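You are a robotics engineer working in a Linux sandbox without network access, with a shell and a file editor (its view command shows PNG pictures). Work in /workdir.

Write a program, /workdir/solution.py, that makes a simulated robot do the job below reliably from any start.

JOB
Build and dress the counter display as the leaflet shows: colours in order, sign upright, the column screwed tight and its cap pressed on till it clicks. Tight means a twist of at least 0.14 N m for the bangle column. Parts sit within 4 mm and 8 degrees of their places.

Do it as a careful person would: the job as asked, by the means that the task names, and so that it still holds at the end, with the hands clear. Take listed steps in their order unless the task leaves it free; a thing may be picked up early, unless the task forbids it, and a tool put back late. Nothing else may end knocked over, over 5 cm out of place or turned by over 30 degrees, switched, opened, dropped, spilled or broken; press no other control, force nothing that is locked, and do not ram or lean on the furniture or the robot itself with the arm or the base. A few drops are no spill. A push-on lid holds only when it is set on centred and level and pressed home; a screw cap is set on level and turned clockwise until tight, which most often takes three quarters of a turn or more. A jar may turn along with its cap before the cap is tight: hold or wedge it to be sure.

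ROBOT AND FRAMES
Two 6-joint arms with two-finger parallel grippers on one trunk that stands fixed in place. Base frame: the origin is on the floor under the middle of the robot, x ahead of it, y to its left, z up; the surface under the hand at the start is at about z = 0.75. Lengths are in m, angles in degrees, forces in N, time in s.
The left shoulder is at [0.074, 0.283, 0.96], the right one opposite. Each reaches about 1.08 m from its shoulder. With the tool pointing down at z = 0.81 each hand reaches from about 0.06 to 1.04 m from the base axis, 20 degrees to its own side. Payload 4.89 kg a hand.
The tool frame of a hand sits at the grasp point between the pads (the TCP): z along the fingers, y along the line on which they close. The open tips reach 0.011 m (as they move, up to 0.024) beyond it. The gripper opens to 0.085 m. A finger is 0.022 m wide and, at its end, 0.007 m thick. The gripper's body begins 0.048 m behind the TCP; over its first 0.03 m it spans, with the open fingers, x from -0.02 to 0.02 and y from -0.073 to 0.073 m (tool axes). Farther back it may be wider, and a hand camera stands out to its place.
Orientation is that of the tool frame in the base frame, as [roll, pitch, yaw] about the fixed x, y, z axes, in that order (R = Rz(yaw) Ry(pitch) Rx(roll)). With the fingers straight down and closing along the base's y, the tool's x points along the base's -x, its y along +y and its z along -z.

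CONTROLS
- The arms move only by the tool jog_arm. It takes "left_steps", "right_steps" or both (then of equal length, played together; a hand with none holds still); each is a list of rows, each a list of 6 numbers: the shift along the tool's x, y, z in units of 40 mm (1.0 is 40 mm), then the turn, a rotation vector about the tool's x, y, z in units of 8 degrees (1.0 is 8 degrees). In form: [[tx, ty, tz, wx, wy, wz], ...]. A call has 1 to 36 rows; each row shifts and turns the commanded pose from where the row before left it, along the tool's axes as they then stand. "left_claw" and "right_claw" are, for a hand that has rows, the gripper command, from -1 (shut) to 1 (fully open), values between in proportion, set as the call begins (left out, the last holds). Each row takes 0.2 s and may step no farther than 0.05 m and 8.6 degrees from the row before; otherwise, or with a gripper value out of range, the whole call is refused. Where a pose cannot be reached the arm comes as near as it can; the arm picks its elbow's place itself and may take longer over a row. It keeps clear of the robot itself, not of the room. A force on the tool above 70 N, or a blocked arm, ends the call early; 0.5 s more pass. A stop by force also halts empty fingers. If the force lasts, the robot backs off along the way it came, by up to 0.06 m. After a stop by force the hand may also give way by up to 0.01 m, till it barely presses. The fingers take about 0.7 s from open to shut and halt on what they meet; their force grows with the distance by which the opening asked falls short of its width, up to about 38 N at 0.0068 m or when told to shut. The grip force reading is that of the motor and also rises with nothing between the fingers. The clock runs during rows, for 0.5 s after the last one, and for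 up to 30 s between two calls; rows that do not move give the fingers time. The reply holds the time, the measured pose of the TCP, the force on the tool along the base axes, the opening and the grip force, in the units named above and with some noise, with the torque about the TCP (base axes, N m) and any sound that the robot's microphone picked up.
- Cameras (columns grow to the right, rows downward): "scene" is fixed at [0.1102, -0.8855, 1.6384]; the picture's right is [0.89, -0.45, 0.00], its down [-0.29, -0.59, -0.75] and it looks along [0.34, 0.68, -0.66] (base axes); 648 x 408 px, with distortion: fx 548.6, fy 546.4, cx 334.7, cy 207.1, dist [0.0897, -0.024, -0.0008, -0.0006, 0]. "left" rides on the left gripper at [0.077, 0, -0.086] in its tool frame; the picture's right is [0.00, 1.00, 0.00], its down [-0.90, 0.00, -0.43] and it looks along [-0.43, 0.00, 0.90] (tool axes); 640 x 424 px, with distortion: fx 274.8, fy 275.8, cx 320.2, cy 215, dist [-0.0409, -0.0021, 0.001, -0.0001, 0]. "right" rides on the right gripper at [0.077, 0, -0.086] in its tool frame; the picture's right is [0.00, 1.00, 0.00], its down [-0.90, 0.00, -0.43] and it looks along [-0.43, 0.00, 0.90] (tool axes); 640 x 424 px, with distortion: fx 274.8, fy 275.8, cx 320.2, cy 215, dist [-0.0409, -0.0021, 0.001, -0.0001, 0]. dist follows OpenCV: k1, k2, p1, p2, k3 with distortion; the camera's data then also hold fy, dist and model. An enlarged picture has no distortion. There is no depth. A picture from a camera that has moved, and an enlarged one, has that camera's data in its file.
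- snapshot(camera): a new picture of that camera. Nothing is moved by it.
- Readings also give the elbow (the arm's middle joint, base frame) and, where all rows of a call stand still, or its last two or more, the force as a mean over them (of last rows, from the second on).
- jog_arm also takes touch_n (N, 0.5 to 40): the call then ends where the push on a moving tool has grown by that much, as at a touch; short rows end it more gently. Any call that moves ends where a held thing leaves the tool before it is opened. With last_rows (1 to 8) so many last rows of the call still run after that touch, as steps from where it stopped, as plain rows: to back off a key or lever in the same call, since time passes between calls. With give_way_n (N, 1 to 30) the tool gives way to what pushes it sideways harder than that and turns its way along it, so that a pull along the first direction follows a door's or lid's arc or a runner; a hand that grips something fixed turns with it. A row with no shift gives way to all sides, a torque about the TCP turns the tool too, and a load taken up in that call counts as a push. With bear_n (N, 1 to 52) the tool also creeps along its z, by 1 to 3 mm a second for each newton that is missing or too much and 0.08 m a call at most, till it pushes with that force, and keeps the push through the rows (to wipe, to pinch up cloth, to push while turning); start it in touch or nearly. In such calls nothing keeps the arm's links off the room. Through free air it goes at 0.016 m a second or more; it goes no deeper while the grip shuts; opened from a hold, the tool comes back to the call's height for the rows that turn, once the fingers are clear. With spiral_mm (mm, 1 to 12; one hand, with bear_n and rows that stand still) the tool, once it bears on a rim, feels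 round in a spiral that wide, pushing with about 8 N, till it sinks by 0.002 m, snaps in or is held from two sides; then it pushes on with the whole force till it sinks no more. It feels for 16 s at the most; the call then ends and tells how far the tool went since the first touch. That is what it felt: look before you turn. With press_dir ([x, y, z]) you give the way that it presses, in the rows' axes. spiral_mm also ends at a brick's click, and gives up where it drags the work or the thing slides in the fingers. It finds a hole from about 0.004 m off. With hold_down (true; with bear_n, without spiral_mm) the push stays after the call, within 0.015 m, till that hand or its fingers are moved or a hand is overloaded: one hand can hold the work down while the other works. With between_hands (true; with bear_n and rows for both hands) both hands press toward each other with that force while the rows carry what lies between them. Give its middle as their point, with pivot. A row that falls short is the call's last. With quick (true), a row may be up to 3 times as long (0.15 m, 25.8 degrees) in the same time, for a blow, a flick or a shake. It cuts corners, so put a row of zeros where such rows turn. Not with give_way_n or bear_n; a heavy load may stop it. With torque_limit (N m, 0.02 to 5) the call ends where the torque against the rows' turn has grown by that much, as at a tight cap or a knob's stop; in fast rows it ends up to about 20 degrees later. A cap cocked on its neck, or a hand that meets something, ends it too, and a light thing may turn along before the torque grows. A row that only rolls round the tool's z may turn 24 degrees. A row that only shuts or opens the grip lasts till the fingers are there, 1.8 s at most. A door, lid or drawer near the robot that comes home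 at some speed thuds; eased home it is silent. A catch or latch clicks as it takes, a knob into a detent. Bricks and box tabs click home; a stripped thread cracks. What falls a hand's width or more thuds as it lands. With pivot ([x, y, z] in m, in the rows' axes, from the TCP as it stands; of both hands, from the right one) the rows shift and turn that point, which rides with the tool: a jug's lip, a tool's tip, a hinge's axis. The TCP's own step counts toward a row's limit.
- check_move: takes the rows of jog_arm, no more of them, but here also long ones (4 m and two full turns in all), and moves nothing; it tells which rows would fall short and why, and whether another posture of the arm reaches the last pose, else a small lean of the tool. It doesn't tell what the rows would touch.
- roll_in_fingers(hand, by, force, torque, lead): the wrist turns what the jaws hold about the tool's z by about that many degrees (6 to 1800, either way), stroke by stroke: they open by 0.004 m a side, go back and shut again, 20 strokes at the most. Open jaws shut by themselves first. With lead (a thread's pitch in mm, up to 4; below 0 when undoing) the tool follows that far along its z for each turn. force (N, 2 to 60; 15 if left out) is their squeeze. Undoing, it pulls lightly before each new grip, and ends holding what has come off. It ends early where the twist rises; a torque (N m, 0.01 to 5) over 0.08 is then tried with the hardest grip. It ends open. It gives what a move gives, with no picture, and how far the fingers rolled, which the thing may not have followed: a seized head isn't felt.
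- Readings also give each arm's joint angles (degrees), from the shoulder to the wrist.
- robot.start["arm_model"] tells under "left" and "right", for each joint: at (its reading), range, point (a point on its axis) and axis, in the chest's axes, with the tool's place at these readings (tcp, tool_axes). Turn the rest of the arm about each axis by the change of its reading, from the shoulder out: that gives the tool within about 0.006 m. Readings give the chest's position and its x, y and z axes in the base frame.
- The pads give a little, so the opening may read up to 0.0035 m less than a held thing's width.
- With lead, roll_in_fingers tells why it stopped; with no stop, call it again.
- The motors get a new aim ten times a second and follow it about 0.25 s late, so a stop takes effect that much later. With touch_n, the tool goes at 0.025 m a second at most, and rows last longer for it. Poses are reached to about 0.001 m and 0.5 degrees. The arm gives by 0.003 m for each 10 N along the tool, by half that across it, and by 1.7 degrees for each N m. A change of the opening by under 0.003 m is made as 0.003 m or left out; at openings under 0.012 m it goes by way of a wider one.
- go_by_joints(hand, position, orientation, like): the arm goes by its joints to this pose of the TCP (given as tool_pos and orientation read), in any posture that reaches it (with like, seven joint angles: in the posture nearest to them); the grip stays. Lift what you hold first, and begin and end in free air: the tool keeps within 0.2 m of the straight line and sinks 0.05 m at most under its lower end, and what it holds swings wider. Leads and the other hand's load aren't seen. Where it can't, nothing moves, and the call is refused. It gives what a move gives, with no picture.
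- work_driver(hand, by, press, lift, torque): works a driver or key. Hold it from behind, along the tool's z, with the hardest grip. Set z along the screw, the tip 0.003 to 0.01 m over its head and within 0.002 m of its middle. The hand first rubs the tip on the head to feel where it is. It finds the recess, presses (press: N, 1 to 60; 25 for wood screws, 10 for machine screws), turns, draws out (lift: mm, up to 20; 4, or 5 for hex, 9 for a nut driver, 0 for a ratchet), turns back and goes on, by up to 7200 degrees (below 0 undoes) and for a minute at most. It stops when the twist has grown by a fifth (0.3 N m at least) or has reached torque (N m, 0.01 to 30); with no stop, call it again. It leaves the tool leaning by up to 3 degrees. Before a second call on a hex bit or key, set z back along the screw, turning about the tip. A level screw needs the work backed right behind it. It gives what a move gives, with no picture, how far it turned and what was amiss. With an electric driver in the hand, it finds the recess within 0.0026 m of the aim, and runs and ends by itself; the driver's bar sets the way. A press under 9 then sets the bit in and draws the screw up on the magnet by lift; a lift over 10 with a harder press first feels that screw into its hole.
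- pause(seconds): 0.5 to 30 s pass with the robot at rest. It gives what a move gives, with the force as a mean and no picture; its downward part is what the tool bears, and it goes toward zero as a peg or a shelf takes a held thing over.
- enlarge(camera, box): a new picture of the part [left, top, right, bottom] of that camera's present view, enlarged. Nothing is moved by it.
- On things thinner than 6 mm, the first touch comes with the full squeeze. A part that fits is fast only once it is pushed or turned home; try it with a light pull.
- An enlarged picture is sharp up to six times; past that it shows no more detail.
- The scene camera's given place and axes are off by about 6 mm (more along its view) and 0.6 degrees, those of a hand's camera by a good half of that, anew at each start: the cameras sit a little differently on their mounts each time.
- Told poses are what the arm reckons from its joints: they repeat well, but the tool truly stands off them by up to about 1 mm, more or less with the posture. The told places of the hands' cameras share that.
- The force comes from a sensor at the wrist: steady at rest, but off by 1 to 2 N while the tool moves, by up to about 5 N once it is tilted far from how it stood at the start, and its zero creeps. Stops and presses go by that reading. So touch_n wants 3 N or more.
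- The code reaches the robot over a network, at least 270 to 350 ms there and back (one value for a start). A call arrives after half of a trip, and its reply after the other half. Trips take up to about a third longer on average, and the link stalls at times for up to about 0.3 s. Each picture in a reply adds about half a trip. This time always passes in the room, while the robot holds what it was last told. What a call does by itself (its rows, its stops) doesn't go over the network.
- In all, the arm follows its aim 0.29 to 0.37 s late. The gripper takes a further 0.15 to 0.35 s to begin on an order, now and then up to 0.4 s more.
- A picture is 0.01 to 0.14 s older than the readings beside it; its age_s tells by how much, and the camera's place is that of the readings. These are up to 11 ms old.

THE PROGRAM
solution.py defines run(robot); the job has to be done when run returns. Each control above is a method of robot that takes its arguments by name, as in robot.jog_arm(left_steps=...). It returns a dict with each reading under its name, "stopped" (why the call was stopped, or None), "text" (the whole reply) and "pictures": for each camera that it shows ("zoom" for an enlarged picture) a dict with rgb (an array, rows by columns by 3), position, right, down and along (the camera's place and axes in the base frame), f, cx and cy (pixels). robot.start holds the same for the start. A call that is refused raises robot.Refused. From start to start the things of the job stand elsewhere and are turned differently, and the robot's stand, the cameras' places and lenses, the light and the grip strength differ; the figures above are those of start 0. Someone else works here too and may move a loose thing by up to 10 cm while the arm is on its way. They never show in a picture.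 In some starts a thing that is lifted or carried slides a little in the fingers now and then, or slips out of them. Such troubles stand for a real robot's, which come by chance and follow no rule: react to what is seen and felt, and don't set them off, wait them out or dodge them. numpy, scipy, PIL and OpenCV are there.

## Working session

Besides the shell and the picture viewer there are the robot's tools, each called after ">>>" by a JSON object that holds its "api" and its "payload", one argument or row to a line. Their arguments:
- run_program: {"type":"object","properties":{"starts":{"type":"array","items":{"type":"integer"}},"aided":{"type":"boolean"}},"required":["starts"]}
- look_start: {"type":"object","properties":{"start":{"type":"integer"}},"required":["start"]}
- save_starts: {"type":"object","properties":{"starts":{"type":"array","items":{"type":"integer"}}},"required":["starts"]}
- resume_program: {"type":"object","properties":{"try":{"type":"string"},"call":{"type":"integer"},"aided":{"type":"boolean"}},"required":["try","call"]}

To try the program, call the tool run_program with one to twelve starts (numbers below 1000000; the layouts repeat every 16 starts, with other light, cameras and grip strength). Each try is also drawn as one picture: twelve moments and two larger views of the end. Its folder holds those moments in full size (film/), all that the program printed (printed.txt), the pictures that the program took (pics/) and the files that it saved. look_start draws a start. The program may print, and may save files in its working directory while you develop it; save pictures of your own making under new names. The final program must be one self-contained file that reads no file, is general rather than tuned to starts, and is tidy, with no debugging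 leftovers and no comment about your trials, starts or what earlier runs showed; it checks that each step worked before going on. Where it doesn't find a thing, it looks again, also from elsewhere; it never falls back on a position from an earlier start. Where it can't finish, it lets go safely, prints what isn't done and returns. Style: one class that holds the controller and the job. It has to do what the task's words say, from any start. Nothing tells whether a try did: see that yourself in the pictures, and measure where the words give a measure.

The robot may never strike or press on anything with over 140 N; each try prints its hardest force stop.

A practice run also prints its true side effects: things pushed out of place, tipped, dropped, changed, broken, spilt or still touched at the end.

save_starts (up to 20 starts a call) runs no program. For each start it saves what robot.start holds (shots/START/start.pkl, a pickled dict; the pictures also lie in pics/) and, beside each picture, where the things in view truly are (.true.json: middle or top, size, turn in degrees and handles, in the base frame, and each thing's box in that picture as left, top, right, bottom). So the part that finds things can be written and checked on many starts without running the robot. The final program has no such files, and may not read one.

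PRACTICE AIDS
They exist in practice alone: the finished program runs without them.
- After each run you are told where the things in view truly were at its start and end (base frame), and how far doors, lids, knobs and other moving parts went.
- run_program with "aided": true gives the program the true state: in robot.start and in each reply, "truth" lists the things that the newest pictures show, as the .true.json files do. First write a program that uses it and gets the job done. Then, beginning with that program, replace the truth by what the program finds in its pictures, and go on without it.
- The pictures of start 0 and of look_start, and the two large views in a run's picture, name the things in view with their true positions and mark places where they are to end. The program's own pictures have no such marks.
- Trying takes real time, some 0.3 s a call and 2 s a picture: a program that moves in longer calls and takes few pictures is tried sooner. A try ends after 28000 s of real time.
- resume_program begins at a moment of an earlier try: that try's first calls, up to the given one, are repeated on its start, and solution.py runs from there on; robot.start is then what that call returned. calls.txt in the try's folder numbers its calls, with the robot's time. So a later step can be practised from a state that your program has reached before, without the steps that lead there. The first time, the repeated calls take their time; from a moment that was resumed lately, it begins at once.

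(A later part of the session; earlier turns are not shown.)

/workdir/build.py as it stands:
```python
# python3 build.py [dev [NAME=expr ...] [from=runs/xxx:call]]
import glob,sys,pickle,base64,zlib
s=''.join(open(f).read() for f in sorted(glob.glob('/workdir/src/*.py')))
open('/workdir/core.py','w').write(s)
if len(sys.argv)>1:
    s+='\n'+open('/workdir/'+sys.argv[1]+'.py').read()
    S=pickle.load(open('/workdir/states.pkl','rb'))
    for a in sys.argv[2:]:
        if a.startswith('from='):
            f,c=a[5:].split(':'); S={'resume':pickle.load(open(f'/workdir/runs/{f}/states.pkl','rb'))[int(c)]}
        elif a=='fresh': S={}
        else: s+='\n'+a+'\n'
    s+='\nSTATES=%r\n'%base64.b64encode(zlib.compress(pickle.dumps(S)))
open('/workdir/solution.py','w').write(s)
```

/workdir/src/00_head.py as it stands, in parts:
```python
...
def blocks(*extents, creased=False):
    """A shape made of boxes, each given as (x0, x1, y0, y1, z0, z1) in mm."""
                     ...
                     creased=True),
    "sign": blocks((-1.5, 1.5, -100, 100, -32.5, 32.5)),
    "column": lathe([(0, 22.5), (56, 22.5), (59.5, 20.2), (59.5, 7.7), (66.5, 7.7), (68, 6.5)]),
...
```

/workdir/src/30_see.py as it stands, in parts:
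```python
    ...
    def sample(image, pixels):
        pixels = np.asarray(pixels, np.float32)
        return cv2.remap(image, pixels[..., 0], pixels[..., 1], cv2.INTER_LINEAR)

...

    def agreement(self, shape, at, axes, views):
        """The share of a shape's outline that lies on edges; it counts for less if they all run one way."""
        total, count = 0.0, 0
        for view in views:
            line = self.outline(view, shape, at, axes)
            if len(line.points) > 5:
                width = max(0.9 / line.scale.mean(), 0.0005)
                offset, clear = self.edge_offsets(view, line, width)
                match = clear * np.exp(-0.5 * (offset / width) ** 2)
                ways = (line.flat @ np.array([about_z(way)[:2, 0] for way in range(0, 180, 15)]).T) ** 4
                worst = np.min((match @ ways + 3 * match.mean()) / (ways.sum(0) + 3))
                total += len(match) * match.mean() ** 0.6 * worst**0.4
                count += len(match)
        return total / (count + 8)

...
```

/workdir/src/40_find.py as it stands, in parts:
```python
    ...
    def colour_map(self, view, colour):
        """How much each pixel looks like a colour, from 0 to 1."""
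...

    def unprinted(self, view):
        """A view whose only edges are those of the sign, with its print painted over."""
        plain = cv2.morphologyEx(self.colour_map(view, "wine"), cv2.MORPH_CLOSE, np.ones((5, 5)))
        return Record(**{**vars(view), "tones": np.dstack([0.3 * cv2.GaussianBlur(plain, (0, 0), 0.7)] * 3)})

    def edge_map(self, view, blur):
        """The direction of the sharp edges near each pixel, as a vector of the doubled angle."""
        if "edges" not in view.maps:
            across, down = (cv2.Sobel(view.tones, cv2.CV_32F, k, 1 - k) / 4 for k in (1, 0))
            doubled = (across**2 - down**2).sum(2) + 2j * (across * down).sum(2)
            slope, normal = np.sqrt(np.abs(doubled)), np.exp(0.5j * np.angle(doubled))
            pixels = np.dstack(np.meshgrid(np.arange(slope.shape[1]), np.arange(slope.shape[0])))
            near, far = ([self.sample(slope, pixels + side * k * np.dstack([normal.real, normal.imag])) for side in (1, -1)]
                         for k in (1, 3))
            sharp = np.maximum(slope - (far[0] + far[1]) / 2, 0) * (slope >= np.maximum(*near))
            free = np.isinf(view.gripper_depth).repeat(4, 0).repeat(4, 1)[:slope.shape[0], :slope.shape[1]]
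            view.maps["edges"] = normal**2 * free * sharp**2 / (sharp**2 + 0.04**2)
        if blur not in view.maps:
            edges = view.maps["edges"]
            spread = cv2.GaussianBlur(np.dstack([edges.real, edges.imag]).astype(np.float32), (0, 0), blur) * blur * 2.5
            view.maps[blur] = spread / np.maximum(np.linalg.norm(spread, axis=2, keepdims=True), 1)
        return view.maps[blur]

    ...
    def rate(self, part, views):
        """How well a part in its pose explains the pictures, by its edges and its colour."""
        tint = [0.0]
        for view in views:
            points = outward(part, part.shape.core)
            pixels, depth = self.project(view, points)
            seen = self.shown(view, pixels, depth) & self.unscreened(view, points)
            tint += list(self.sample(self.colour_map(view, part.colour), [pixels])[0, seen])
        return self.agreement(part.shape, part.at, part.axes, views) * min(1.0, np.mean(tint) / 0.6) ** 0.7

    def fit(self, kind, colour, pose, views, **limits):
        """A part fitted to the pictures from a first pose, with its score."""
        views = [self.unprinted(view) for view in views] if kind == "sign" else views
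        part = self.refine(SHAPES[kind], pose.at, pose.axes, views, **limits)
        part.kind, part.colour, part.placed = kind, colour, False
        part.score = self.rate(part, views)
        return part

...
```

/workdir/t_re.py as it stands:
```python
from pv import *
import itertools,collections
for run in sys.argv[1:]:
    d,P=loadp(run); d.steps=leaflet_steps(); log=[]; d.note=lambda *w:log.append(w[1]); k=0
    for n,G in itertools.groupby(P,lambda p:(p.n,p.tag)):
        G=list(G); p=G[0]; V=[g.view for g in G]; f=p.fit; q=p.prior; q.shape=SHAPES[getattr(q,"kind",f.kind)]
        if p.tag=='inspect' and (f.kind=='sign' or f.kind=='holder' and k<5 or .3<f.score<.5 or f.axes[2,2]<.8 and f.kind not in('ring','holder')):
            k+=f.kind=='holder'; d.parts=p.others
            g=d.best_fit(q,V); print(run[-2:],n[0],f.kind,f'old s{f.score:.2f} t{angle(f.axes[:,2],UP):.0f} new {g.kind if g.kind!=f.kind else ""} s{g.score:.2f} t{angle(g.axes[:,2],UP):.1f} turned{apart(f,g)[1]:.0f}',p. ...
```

View /workdir/v/a.png

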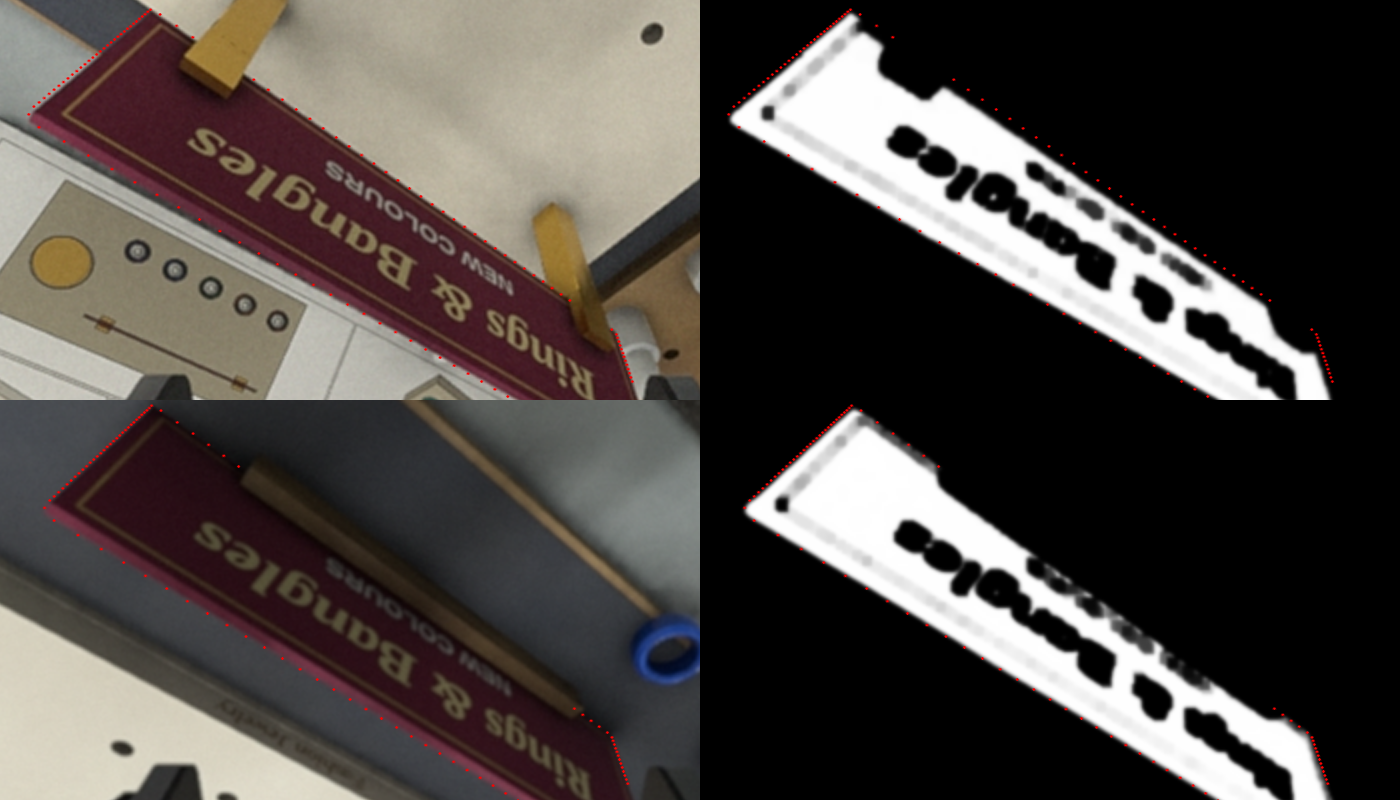

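```bash
cd /workdir && export OMP_NUM_THREADS=1; python3 - <<'E'
p='src/40_find.py'; s=open(p).read()
s=s.replace('''        views = [self.unprinted(view) for view in views] if kind == "sign" else views\n''','')
a=s.index("    def unprinted"); b=s.index("    def edge_map"); s=s[:a]+s[b:]
s=s.replace('''            tint += list(self.sample(self.colour_map(view, part.colour), [pixels])[0, seen])
        return self.agreement(part.shape, part.at, part.axes, views) * min(1.0, np.mean(tint) / 0.6) ** 0.7''','''            tint += list(self.sample(self.colour_map(view, part.colour), [pixels])[0, seen])
        printed = part.colour if part.kind == "sign" else None
        return self.agreement(part.shape, part.at, part.axes, views, printed) * min(1.0, np.mean(tint) / 0.6) ** 0.7''')
open(p,'w').write(s)
p='src/30_see.py'; s=open(p).read()
s=s.replace('''    def agreement(self, shape, at, axes, views):
        """The share of a shape's outline that lies on edges; it counts for less if they all run one way."""''','''    def agreement(self, shape, at, axes, views, printed=None):
        """The share of a shape's outline that lies on edges.

        It counts for less if the edges all run one way. On a printed thing, those with its colour beyond them don't count.
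        """''')
s=s.replace('''                ways = (line''','''                if printed:
                    match *= 1 - self.sample(self.colour_map(view, printed), [line.pixels + 3 * line.flat])[0]
                ways = (line''')
open(p,'w').write(s)
p='src/00_head.py'; s=open(p).read()
s=s.replace("blocks((-1.5, 1.5, -100, 100, -32.5, 32.5))","blocks((-1.3, 1.3, -99.7, 99.7, -32.3, 32.3))")
open(p,'w').write(s)
E
python3 build.py; sed -i "s/if p.tag=='inspect' and (.*/if p.tag=='inspect' and f.kind=='sign':/" t_re.py; python3 t_re.py 019_start18 019_start19 019_start21 019_start22 011_start16
```

```text
18 53 sign old s0.72 t1 new  s0.77 t0.0 turned1 [0.2 0.1 0.4] [0.8, 0.85]
18 74 sign old s0.69 t5 new  s0.23 t4.3 turned1 [ 2.5 -2.8 -8.4] [0.23, 0.09]
18 80 sign old s0.67 t5 new  s0.34 t2.8 turned2 [  6.8  -1.4 -14.6] [0.34, 0.27]
18 87 sign old s0.68 t6 new  s0.22 t0.0 turned6 [-0.4 -3.8  0.6] [0.23, 0.24]
19 53 sign old s0.77 t0 new  s0.85 t0.6 turned1 [ 0.1 -0.3 -0.5] [0.85, 0.76]
19 59 sign old s0.83 t1 new  s0.84 t0.4 turned1 [ 0.1 -0.1 -0.4] [0.84, 0.8]
19 79 sign old s0.79 t1 new  s0.76 t0.0 turned1 [ 0.5 -0.8 -0.6] [0.77, 0.84]
21 53 sign old s0.77 t1 new  s0.78 t0.0 turned1 [ 0.1 -0.3 -0.1] [0.82, 0.86]
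21 73 sign old s0.80 t0 new  s0.82 t0.0 turned0 [0.2 0.4 0.1] [0.81, 0.91]
22 53 sign old s0.81 t0 new  s0.86 t0.2 turned0 [-0.1  0.2  0.5] [0.86, 0.85]
22 73 sign old s0.74 t0 new  s0.78 t0.0 turned0 [ 0.2  0.1 -0. ] [0.76, 0.85]
16 50 sign old s0.68 t2 new  s0.78 t0.0 turned2 [-0.1  0.3  0.5] [0.78, 0.86]
16 68 sign old s0.63 t0 new  s0.71 t0.0 turned0 [ 0.  -0.3  0.6] [0.39, 0.78]
```

```bash
cd /workdir && ls && wc -l src/*.py dev_job.py build.py && cat src/00_head.py src/10_class.py
```

```text
base.py
build.py
cal.pkl
cal0.py
cl.sh
core.py
dev_job.py
dev_probe.py
dev_survey.py
meas.py
mkcache.py
mkstate.py
mont.py
off.py
pics
pv.py
runs
shots
show.py
solution.py
src
st.py
start0
states.pkl
t_cal.py
t_cal2.py
t_fitshape.py
t_id.py
t_leaf.py
t_ortho.py
t_plan.py
t_re.py
t_seed.py
t_shape.py
t_shape2.py
t_shape3.py
t_v.py
t_x.py
tr.sh
v
  379 src/00_head.py
   22 src/10_class.py
  159 src/20_move.py
  261 src/30_see.py
  168 src/40_find.py
   90 src/50_survey.py
  105 src/60_plan.py
  281 src/70_handle.py
   37 src/80_job.py
   66 dev_job.py
   14 build.py
 1582 total
"""Builds and dresses the counter display that the leaflet shows.

The hand cameras are calibrated on the holes of the display's base. Every part is then found by
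fitting its outline to the edges in several pictures, gripped where the hand has room, measured
again in the fingers, set in its place by feel and looked at once more.
"""
import functools
import itertools
from types import SimpleNamespace as Record

import cv2
import numpy as np
from scipy import ndimage
from scipy.optimize import least_squares
from scipy.spatial.transform import Rotation

MM = 0.001
UP = np.array([0.0, 0.0, 1.0])
SIDE = {"left": 1, "right": -1}

# How far the hand keeps from a part before and after a grip, and how far the arm gives for each newton.
STAND_OFF = 0.045
ARM_GIVE = 0.00042

# The hand camera's nominal mount in the tool frame; the axes are right, down and along.
CAMERA_AT = np.array([0.077, 0.0, -0.086])
CAMERA_AXES = np.array([[0.0, -0.9022, -0.4313], [1.0, 0.0, 0.0], [0.0, -0.4313, 0.9022]])

# Places on the display, from the middle of the top face of its base.
POST_HOLES = np.array([[-40, y, 0] for y in (125, 81, 37, -7, -51)]) * MM
HOLDER_HOLES = np.array([[45, 115, 0], [45, -41, 0]]) * MM
HOLES = np.vstack([POST_HOLES, HOLDER_HOLES])
STUD = np.array([5, -107, 0]) * MM
BASE_TOP = 0.782
TABLE_TOP = 0.75

# Places on the work board, from the same point.
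RACK_HOLES = np.array([[x, y, -6] for x, ys in ((15, (201, 260, 320)), (70, (201, 244, 287, 330))) for y in ys]) * MM
SIGN_STAND = np.array([-150, 0, -20]) * MM
BENCH = np.array([[-250, 300], [-520, 520]]) * MM
WALLS = np.array([540, 635]) * MM

# What the leaflet shows: bangles from the bottom up, posts and rings from left to right.
BANGLES = ("teal", "yellow", "pink", "black")
POSTS = ("short post", "medium post", "tall post", "medium post", "short post")
RINGS = ("red", "orange", "green", "blue", "purple")
HUES = {"red": -2, "orange": 24, "gold": 40, "yellow": 46, "green": 132, "teal": 178, "blue": 223,
        "purple": 271, "pink": -18, "wine": -16}
LIKE_WOOD = ("orange", "gold", "yellow")

# The kinds and colours to look for, those that are hardest to mistake first.
STOCK = [(("bangle",), colour) for colour in BANGLES] + [(("ring",), colour) for colour in RINGS] + [
    (("cap",), "gold"), (("sign",), "wine"), (("holder",), "gold"), (("column",), "white"), (POSTS, "white")]

# How well a fitted part has to agree with the pictures.
LIKELY, SURE = 0.42, 0.6


def family(kind):
    """The kinds of part that may be taken for this one."""
    return POSTS if kind in POSTS else (kind,)


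def other_hand(hand):
    return "left" if hand == "right" else "right"


def unit(vector):
    vector = np.asarray(vector, float)
    return vector / (np.linalg.norm(vector, axis=-1, keepdims=True) + 1e-12)


def turn(vector):
    """The rotation matrix of a rotation vector."""
    return cv2.Rodrigues(np.asarray(vector, float))[0]


def turn_vector(matrix):
    return Rotation.from_matrix(matrix).as_rotvec()


def about_z(degrees):
    return turn([0.0, 0.0, np.radians(degrees)])


def swing(start, end):
    """The shortest rotation vector that takes one direction to another."""
    normal = np.cross(start, end)
    if np.linalg.norm(normal) < 1e-9:
        normal = np.cross(start, [0.6, 0.8, 0.0]) * 1e-9
    return unit(normal * 1e3) * np.arctan2(np.linalg.norm(normal), np.dot(start, end))


def angle(a, b):
    return np.degrees(np.arccos(np.clip(unit(a) @ unit(b), -1, 1)))


def facing(yaw, pitch=0.0):
    """Tool axes for fingers that point down; the camera looks towards yaw, a pitch lowers its view."""
    return about_z(yaw) @ turn([0.0, np.radians(pitch), 0.0]) @ np.diag([-1.0, 1.0, -1.0])


def posed(at, axes):
    return Record(at=np.array(at, float), axes=axes)


def shifted(pose, vector):
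    return posed(pose.at + vector, pose.axes)


def outward(frame, points):
    """Points given in a frame, as they lie outside it."""
    return frame.at + points @ frame.axes.T


def inward(frame, points):
    """Points given outside a frame, as they lie in it."""
    return (points - frame.at) @ frame.axes


def compose(frame, pose):
    return posed(outward(frame, pose.at), frame.axes @ pose.axes)


def inverse(pose):
    return posed(inward(pose, np.zeros(3)), pose.axes.T)


def apart(one, other):
    """The distance and the angle between two poses."""
    return np.linalg.norm(one.at - other.at), np.degrees(np.linalg.norm(turn_vector(one.axes.T @ other.axes)))


def glide(start, end, step, degrees=8.0, long_way=False):
    """Evenly spaced poses on a straight way; the roll about the tool's z may go the long way round."""
    lean = swing(start.axes[:, 2], end.axes[:, 2])
    rest = (turn(lean) @ start.axes).T @ end.axes
    roll = np.degrees(np.arctan2(rest[1, 0], rest[0, 0]))
    roll -= long_way * np.copysign(360, roll)
    rows = max(np.linalg.norm(end.at - start.at) / step, np.hypot(np.degrees(np.linalg.norm(lean)), roll) / degrees)
    shares = np.linspace(0, 1, int(rows) + 2)[1:]
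    return [posed(start.at + t * (end.at - start.at), turn(t * lean) @ start.axes @ about_z(t * roll)) for t in shares]


def tip_reach(opening):
    """How far the finger tips stand beyond the TCP."""
    return np.sqrt(0.0575**2 - (opening / 2 - 0.0057) ** 2) - 0.033


def make_shape(edges, distance, skin, **facts):
    """A shape from its edges, each a point, a direction and the normals of the two faces that meet there."""
    edges = np.array(edges).transpose(1, 0, 2).copy()
    faces = np.concatenate([edges[2:], (edges[2:] * edges[0]).sum(2, keepdims=True)], 2)
    core = np.random.default_rng(0).uniform(skin.min(0), skin.max(0), (1500, 3))
    return Record(edges=edges, faces=faces, distance=distance, skin=skin, size=np.ptp(skin, axis=0),
                  core=core[distance(core) < -0.001][:120], **facts)


def lathe(profile, bore=0.0, chamfer=0.0):
    """A turned shape about its middle from (height, radius) pairs in mm, with a chamfered bore right through."""
    z, r = np.array(profile, float).T * MM
    z, bore, chamfer = z - z[-1] / 2, bore * MM, chamfer * MM
    wall = [(z[-1] - chamfer, bore), (z[0] + chamfer, bore)] if bore else []
    loop = np.array([(z[0], bore + chamfer), *zip(z, r), (z[-1], bore + chamfer), *wall])
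    steps = np.roll(loop, -1, 0) - loop
    normals = unit(np.c_[-steps[:, 1], steps[:, 0]])
    sides = 64

    def radial(a):
        return np.array([np.cos(a), np.sin(a), 0.0])

    def normal(k, a):
        return normals[k, 0] * UP + normals[k, 1] * radial(a)

    edges = []
    for k, (corner, step) in enumerate(zip(loop, steps)):
        if corner[1] > 0:
            count = int(np.clip(2 * np.pi * corner[1] / 0.002, 12, 72))
            edges += [(corner[0] * UP + corner[1] * radial(a), radial(a + np.pi / 2), normal(k - 1, a), normal(k, a))
                      for a in np.arange(count) * 2 * np.pi / count]
        if abs(step[0]) > 0 and corner[1] > 0:
            count = max(1, round(np.linalg.norm(step) / 0.002))
            for a, t in itertools.product(np.arange(sides) * 2 * np.pi / sides, (np.arange(count) + 0.5) / count):
                at = corner + t * step
                edges.append((at[0] * UP + at[1] * radial(a), unit(step[0] * UP + step[1] * radial(a)),
                              normal(k, a - np.pi / sides), normal(k, a + np.pi / sides)))
    heights = z + np.arange(len(z)) * 1e-9

    def distance(points):
        out = np.hypot(points[..., 0], points[..., 1])
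        across = out - np.interp(points[..., 2], heights, r)
        if bore:
            across = np.maximum(across, bore - out + np.maximum(np.abs(points[..., 2]) - z[-1] + chamfer, 0))
        along = np.abs(points[..., 2]) - z[-1]
        return np.hypot(np.maximum(across, 0), np.maximum(along, 0)) + np.minimum(np.maximum(across, along), 0)

    skin = np.array([h * UP + out * radial(a) for h, out in zip(z, r) for a in np.arange(16) * np.pi / 8])
    return make_shape(edges, distance, skin, turned=True, creased=False)


def blocks(*extents, creased=False):
    """A shape made of boxes, each given as (x0, x1, y0, y1, z0, z1) in mm."""
    bounds = np.array(extents, float).reshape(-1, 3, 2) * MM
    middles, halves = bounds.mean(2), (bounds[..., 1] - bounds[..., 0]) / 2

    def distance(points):
        out = np.abs(points[..., None, :] - middles) - halves
        return (np.linalg.norm(np.maximum(out, 0), axis=-1) + np.minimum(out.max(-1), 0)).min(-1)

    edges, axes = [], np.eye(3)
    for middle, half in zip(middles, halves):
        for k, a, b in itertools.product(range(3), (-1, 1), (-1, 1)):
            one, two = a * axes[k - 1], b * axes[k - 2]
            count = int(np.clip(half[k] / 0.001, 1, 40))
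            for t in (np.arange(count) + 0.5) / count * 2 - 1:
                at = middle + half * (one + two + t * axes[k])
                if distance(at + 0.0004 * np.array([one - two, two - one])).min() > 0:
                    edges.append((at, axes[k], one, two))
    return make_shape(edges, distance, np.array(edges)[::3, 0], turned=False, creased=creased, bounds=bounds)


def post(length):
    neck = length - 26
    return lathe([(0, 2.5), (2, 4), (12, 4), (12, 11.5), (neck - 1, 11.5), (neck, 10.5), (neck, 8),
                  (neck + 10, 8), (neck + 16, 7.1), (neck + 22, 6), (length, 3.2)])


SHAPES = {
    "holder": blocks((-4, 4, -4, 4, -48, -36), (-7, 7, -7, 7, -36, 24), (-7, -2, -7, 7, 24, 48), (2, 7, -7, 7, 24, 48),
                     creased=True),
    "sign": blocks((-1.3, 1.3, -99.7, 99.7, -32.3, 32.3)),
    "column": lathe([(0, 22.5), (56, 22.5), (59.5, 20.2), (59.5, 7.7), (66.5, 7.7), (68, 6.5)]),
    "bangle": lathe([(0, 27.1), (1.9, 28.5), (12.1, 28.5), (14, 27.1)], bore=24, chamfer=1.15),
    "cap": lathe([(0, 26.8), (10.5, 26.8), (14, 20), (17, 10), (18, 0.5)]),
    "short post": post(52),
    "medium post": post(66),
    "tall post": post(80),
    "ring": lathe([(0, 11.1), (1.7, 13), (8.3, 13), (10, 11.1)], bore=9, chamfer=1.05),
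    "base": blocks((-75, 75, -150, 150, -20, 0), (1, 9, -111, -103, 0, 12)),
    "board": blocks((-200, 120, -370, 370, -32, -20), (-5, 90, 183, 350, -20, -6),
                    (-159.5, -153.5, -70, 70, -20, -10), (-146.5, -140.5, -70, 70, -20, -10)),
    "leaflet": blocks((-1, 1, -215, 215, -160, 160)),
}


def leaflet_steps():
    """The leaflet's steps: each part's kind and colour, and the place of its middle on the base."""
    lengths = [SHAPES[kind].size[2] for kind in POSTS]
    steps = [("holder", "gold", hole + UP * 0.036) for hole in HOLDER_HOLES]
    steps += [("sign", "wine", HOLDER_HOLES.mean(0) + UP * 0.0945), ("column", "white", STUD + UP * 0.034)]
    steps += [("bangle", colour, STUD + UP * (0.007 + 0.014 * k)) for k, colour in enumerate(BANGLES)]
    steps += [("cap", "gold", STUD + UP * 0.069)]
    steps += [(POSTS[k], "white", POST_HOLES[k] + UP * (lengths[k] / 2 - 0.012)) for k in (0, 4, 1, 3, 2)]
    steps += [("ring", colour, POST_HOLES[k] + UP * (lengths[k] - 0.033)) for k, colour in enumerate(RINGS)]
    return [Record(kind=kind, colour=colour, place=posed(at, np.eye(3)), part=None) for kind, colour, at in steps]


def attitudes(tilts, step=0, spins=(0,), span=360):
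    """Axes for each tilt from upright, towards all sides in steps of so many degrees."""
    return [about_z(yaw) @ turn([0.0, np.radians(tilt), 0.0]) @ about_z(spin)
            for tilt in tilts for yaw in (range(0, span, step) if tilt % 180 else [0]) for spin in spins]


# How each kind of thing may rest: a rough choice for a sweep of the bench, and a fine one.
RESTS = {
    "holder": (attitudes([0], 0, (0, 45, 90, 135)) + attitudes([90], 15, span=180),
               attitudes([0], 0, range(0, 180, 15)) + attitudes([80, 90, 100], 10, (0, 90))),
    "sign": (attitudes([0], 0, range(0, 180, 6)) + attitudes([90], 6, span=180, spins=(180,)),
             attitudes([0], 0, range(0, 180, 3)) + attitudes([90], 3)),
    "column": (attitudes([0]) + attitudes([90], 20, span=180), attitudes([0, 75, 90, 105, 180], 12)),
    "bangle": (attitudes([0]) + attitudes([20], 90), attitudes([0, 12, 24], 30) + attitudes([90], 15, span=180)),
    "cap": (attitudes([0]) + attitudes([20], 90), attitudes([0, 12, 24, 180], 30)),
    "ring": (attitudes([0]) + attitudes([42], 90) + attitudes([90], 45, span=180), attitudes([0, 22, 45, 68, 90], 30)),
    "leaflet": [about_z(yaw) @ turn([0.0, np.radians(30), 0.0]) for yaw in np.arange(-15, 16, 1.5)],
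    **{kind: (attitudes([0, 90] if kind == "medium post" else [0], 22), attitudes([0, 57, 75, 90, 110], 15))
       for kind in POSTS},
}


def handling(width, band, cover, lean, entry, drops):
    """How a kind of part is handled, from sizes in mm.

    The pads close to the width on a band of its axis and should cover so much of it. To be set in its place,
    the part is lowered by the entry, with the hand no more than the lean (in degrees) off its axis. It may be
    let go at any of the drops above its seat.
    """
    return Record(width=width * MM, band=np.array(band) * MM, cover=cover * MM, lean=lean, entry=entry * MM,
                  drops=np.array(drops) * MM)


HANDLING = {
    "holder": handling(14, (-36, 48), 28, 60, 12, [0]),
    "sign": handling(3, (-32, 32), 28, 0, 22, [0]),
    "column": handling(45, (-34, 22), 18, 0, 12, [0]),
    "bangle": handling(57, (-5, 5), 6, 0, 68, [3, 10]),
    "cap": handling(53.6, (-9, 1.5), 6, 0, 9, [0]),
    "short post": handling(23, (-14, -1), 10, 60, 12, [0, 5]),
    "medium post": handling(23, (-21, 6), 18, 60, 12, [0, 5]),
    "tall post": handling(23, (-28, 13), 24, 60, 12, [0, 5]),
    "ring": handling(26, (-3.5, 3.5), 4, 45, 26, [1, 10]),
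}


def hand_boxes(opening):
    """The gripper as boxes in the tool frame: middles, axes and half sizes."""
    gap, tip = opening / 2, tip_reach(opening)
    knuckle = np.array([gap + 0.0075, tip - 0.0445])
    heel = knuckle + [0.018, -0.0065]
    crank_angle = 0.58 - np.arcsin((gap - 0.0057) / 0.0575)
    crank = np.array([0.0306, -0.0835]) + 0.0317 * np.array([np.cos(crank_angle), np.sin(crank_angle)])
    links = [((gap + 0.0035, tip - 0.034), (gap + 0.0035, tip - 0.0035), 0.0035, 0.011),
             ((gap + 0.01, tip - 0.04), (gap + 0.01, tip - 0.01), 0.0035, 0.008),
             (knuckle, heel, 0.006, 0.0135), (heel, crank, 0.006, 0.012),
             ((0.0132, -0.0775), knuckle, 0.0055, 0.0195), ((0.0306, -0.0835), crank, 0.006, 0.01)]
    boxes = []
    for (start, end, thick, wide), side in itertools.product(links, (1, -1)):
        start, end = (np.array([0.0, side * y, z]) for y, z in (start, end))
        along = unit(end - start)
        boxes.append(((start + end) / 2, np.c_[[1, 0, 0], np.cross(along, [1, 0, 0]), along],
                      (wide, thick, np.linalg.norm(end - start) / 2 + thick)))
    for middle, half in (((0, 0, -0.076), (0.017, 0.028, 0.028)), ((0, 0, -0.085), (0.017, 0.042, 0.018)),
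                         ((0, 0, -0.17), (0.038, 0.038, 0.07)), ((-0.044, 0, -0.103), (0.013, 0.018, 0.02)),
                         ((0.082, 0, -0.102), (0.02, 0.017, 0.018))):
        boxes.append((middle, np.eye(3), half))
    return tuple(np.array(item, float) for item in zip(*boxes))


@functools.cache
def hand_skin(millimetres):
    """Points all over the gripper at an opening, in the tool frame."""
    middles, axes, halves = hand_boxes(millimetres * MM)
    skin = []
    for middle, turned, half in zip(middles, axes, halves):
        spacing = 0.007 if middle[2] > -0.05 else 0.012
        grid = np.stack(np.meshgrid(*(np.linspace(-h, h, int(2 * h / spacing) + 2) for h in half)), -1).reshape(-1, 3)
        skin.append(middle + grid[np.isclose(np.abs(grid), half).any(1)] @ turned.T)
    skin = np.vstack(skin)
    inside = (np.abs(np.einsum("pbi,bij->pbj", skin[:, None] - middles, axes)) < halves - 0.0005).all(2).any(1)
    return skin[~inside]


@functools.cache
def grips(kind):
    """The ways to hold a part, the firmest first, each as the part's pose in the tool frame."""
    shape, how = SHAPES[kind], HANDLING[kind]
    tip, band, fingers = tip_reach(how.width), np.linspace(*how.band, 60), hand_skin(round(how.width / MM) + 3)
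    heights = np.linspace(*how.band, 8 if np.ptp(how.band) < 0.03 else 14)
    spots = np.array([(0, 3), (0, 7), (0, 10), (3.5, 3), (-3.5, 3), (7, 3), (-7, 3)]) * MM
    found = []
    for lean, (across, back), height in itertools.product(range(-120, 121, 15), spots, heights):
        axes = turn([0.0, np.radians(180 + lean), 0.0])
        middle = np.array([across, 0, tip - back]) - height * axes[:, 2]
        x, _, z = (middle + band[:, None] * axes[:, 2]).T
        hold = np.clip(np.min([0.011 - np.abs(x), tip - z, z - tip + 0.0375], 0) / 0.006, 0, 1)
        cover = hold.mean() * np.ptp(band) / how.cover
        if cover < 0.2 or (lean == 0 and (across or back > 0.004)):
            continue
        cost = 2.5 * max(0, 1 - cover) + abs(lean) / 60 + abs(hold @ band / hold.sum()) / 0.08 + abs(across) / 0.03
        for spin in (0, 90) if kind == "holder" else (90,) if kind == "sign" else (0,):
            grip = Record(at=middle, axes=axes @ about_z(spin), lean=abs(lean), cost=cost)
            if shape.distance(inward(grip, fingers)).min() > 0.001:
                found.append(grip)
    return sorted(found, key=lambda grip: grip.cost)


def crowding(room):
    """The cost of having little room."""
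    return 2.5 * max(0, 1 - room / 0.009) ** 2


@functools.cache
def likenesses(kind):
    """The turns of a part that leave it the same."""
    spins = [about_z(spin) for spin in range(0, 360, 15 if SHAPES[kind].turned else 180)]
    return spins + [spin @ turn([0.0, np.pi, 0.0]) for spin in spins if kind in ("ring", "bangle")]


def backed(tool, distance):
    return shifted(tool, -distance * tool.axes[:, 2])
class DisplayBuilder:
    """The controller and the job."""

    def __init__(self, robot):
        self.robot = robot
        self.readings = dict(robot.start)
        self.arms = {hand: {key: np.array(value) for key, value in robot.start["arm_model"][hand].items()} for hand in SIDE}
        self.chest = posed(robot.start["chest position"], np.array(robot.start["chest axes"]).T)
        self.mount = {hand: np.zeros(6) for hand in SIDE}
        self.offset = {hand: np.zeros(3) for hand in SIDE}
        self.frames = {hand: Record(size=np.array(picture["rgb"].shape[1::-1]), focus=picture["f"],
                                    middle=np.array([picture["cx"], picture["cy"]]))
                       for hand, picture in robot.start["pictures"].items()}
        self.white = {}
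        self.aim = {hand: self.pose(hand) for hand in SIDE}
        self.active = None
        self.base = self.board = self.leaflet = None
        self.parts = []
        self.held = None
        self.steps = leaflet_steps()
        self.clicked, self.fastened, self.shunned = False, set(), []
```

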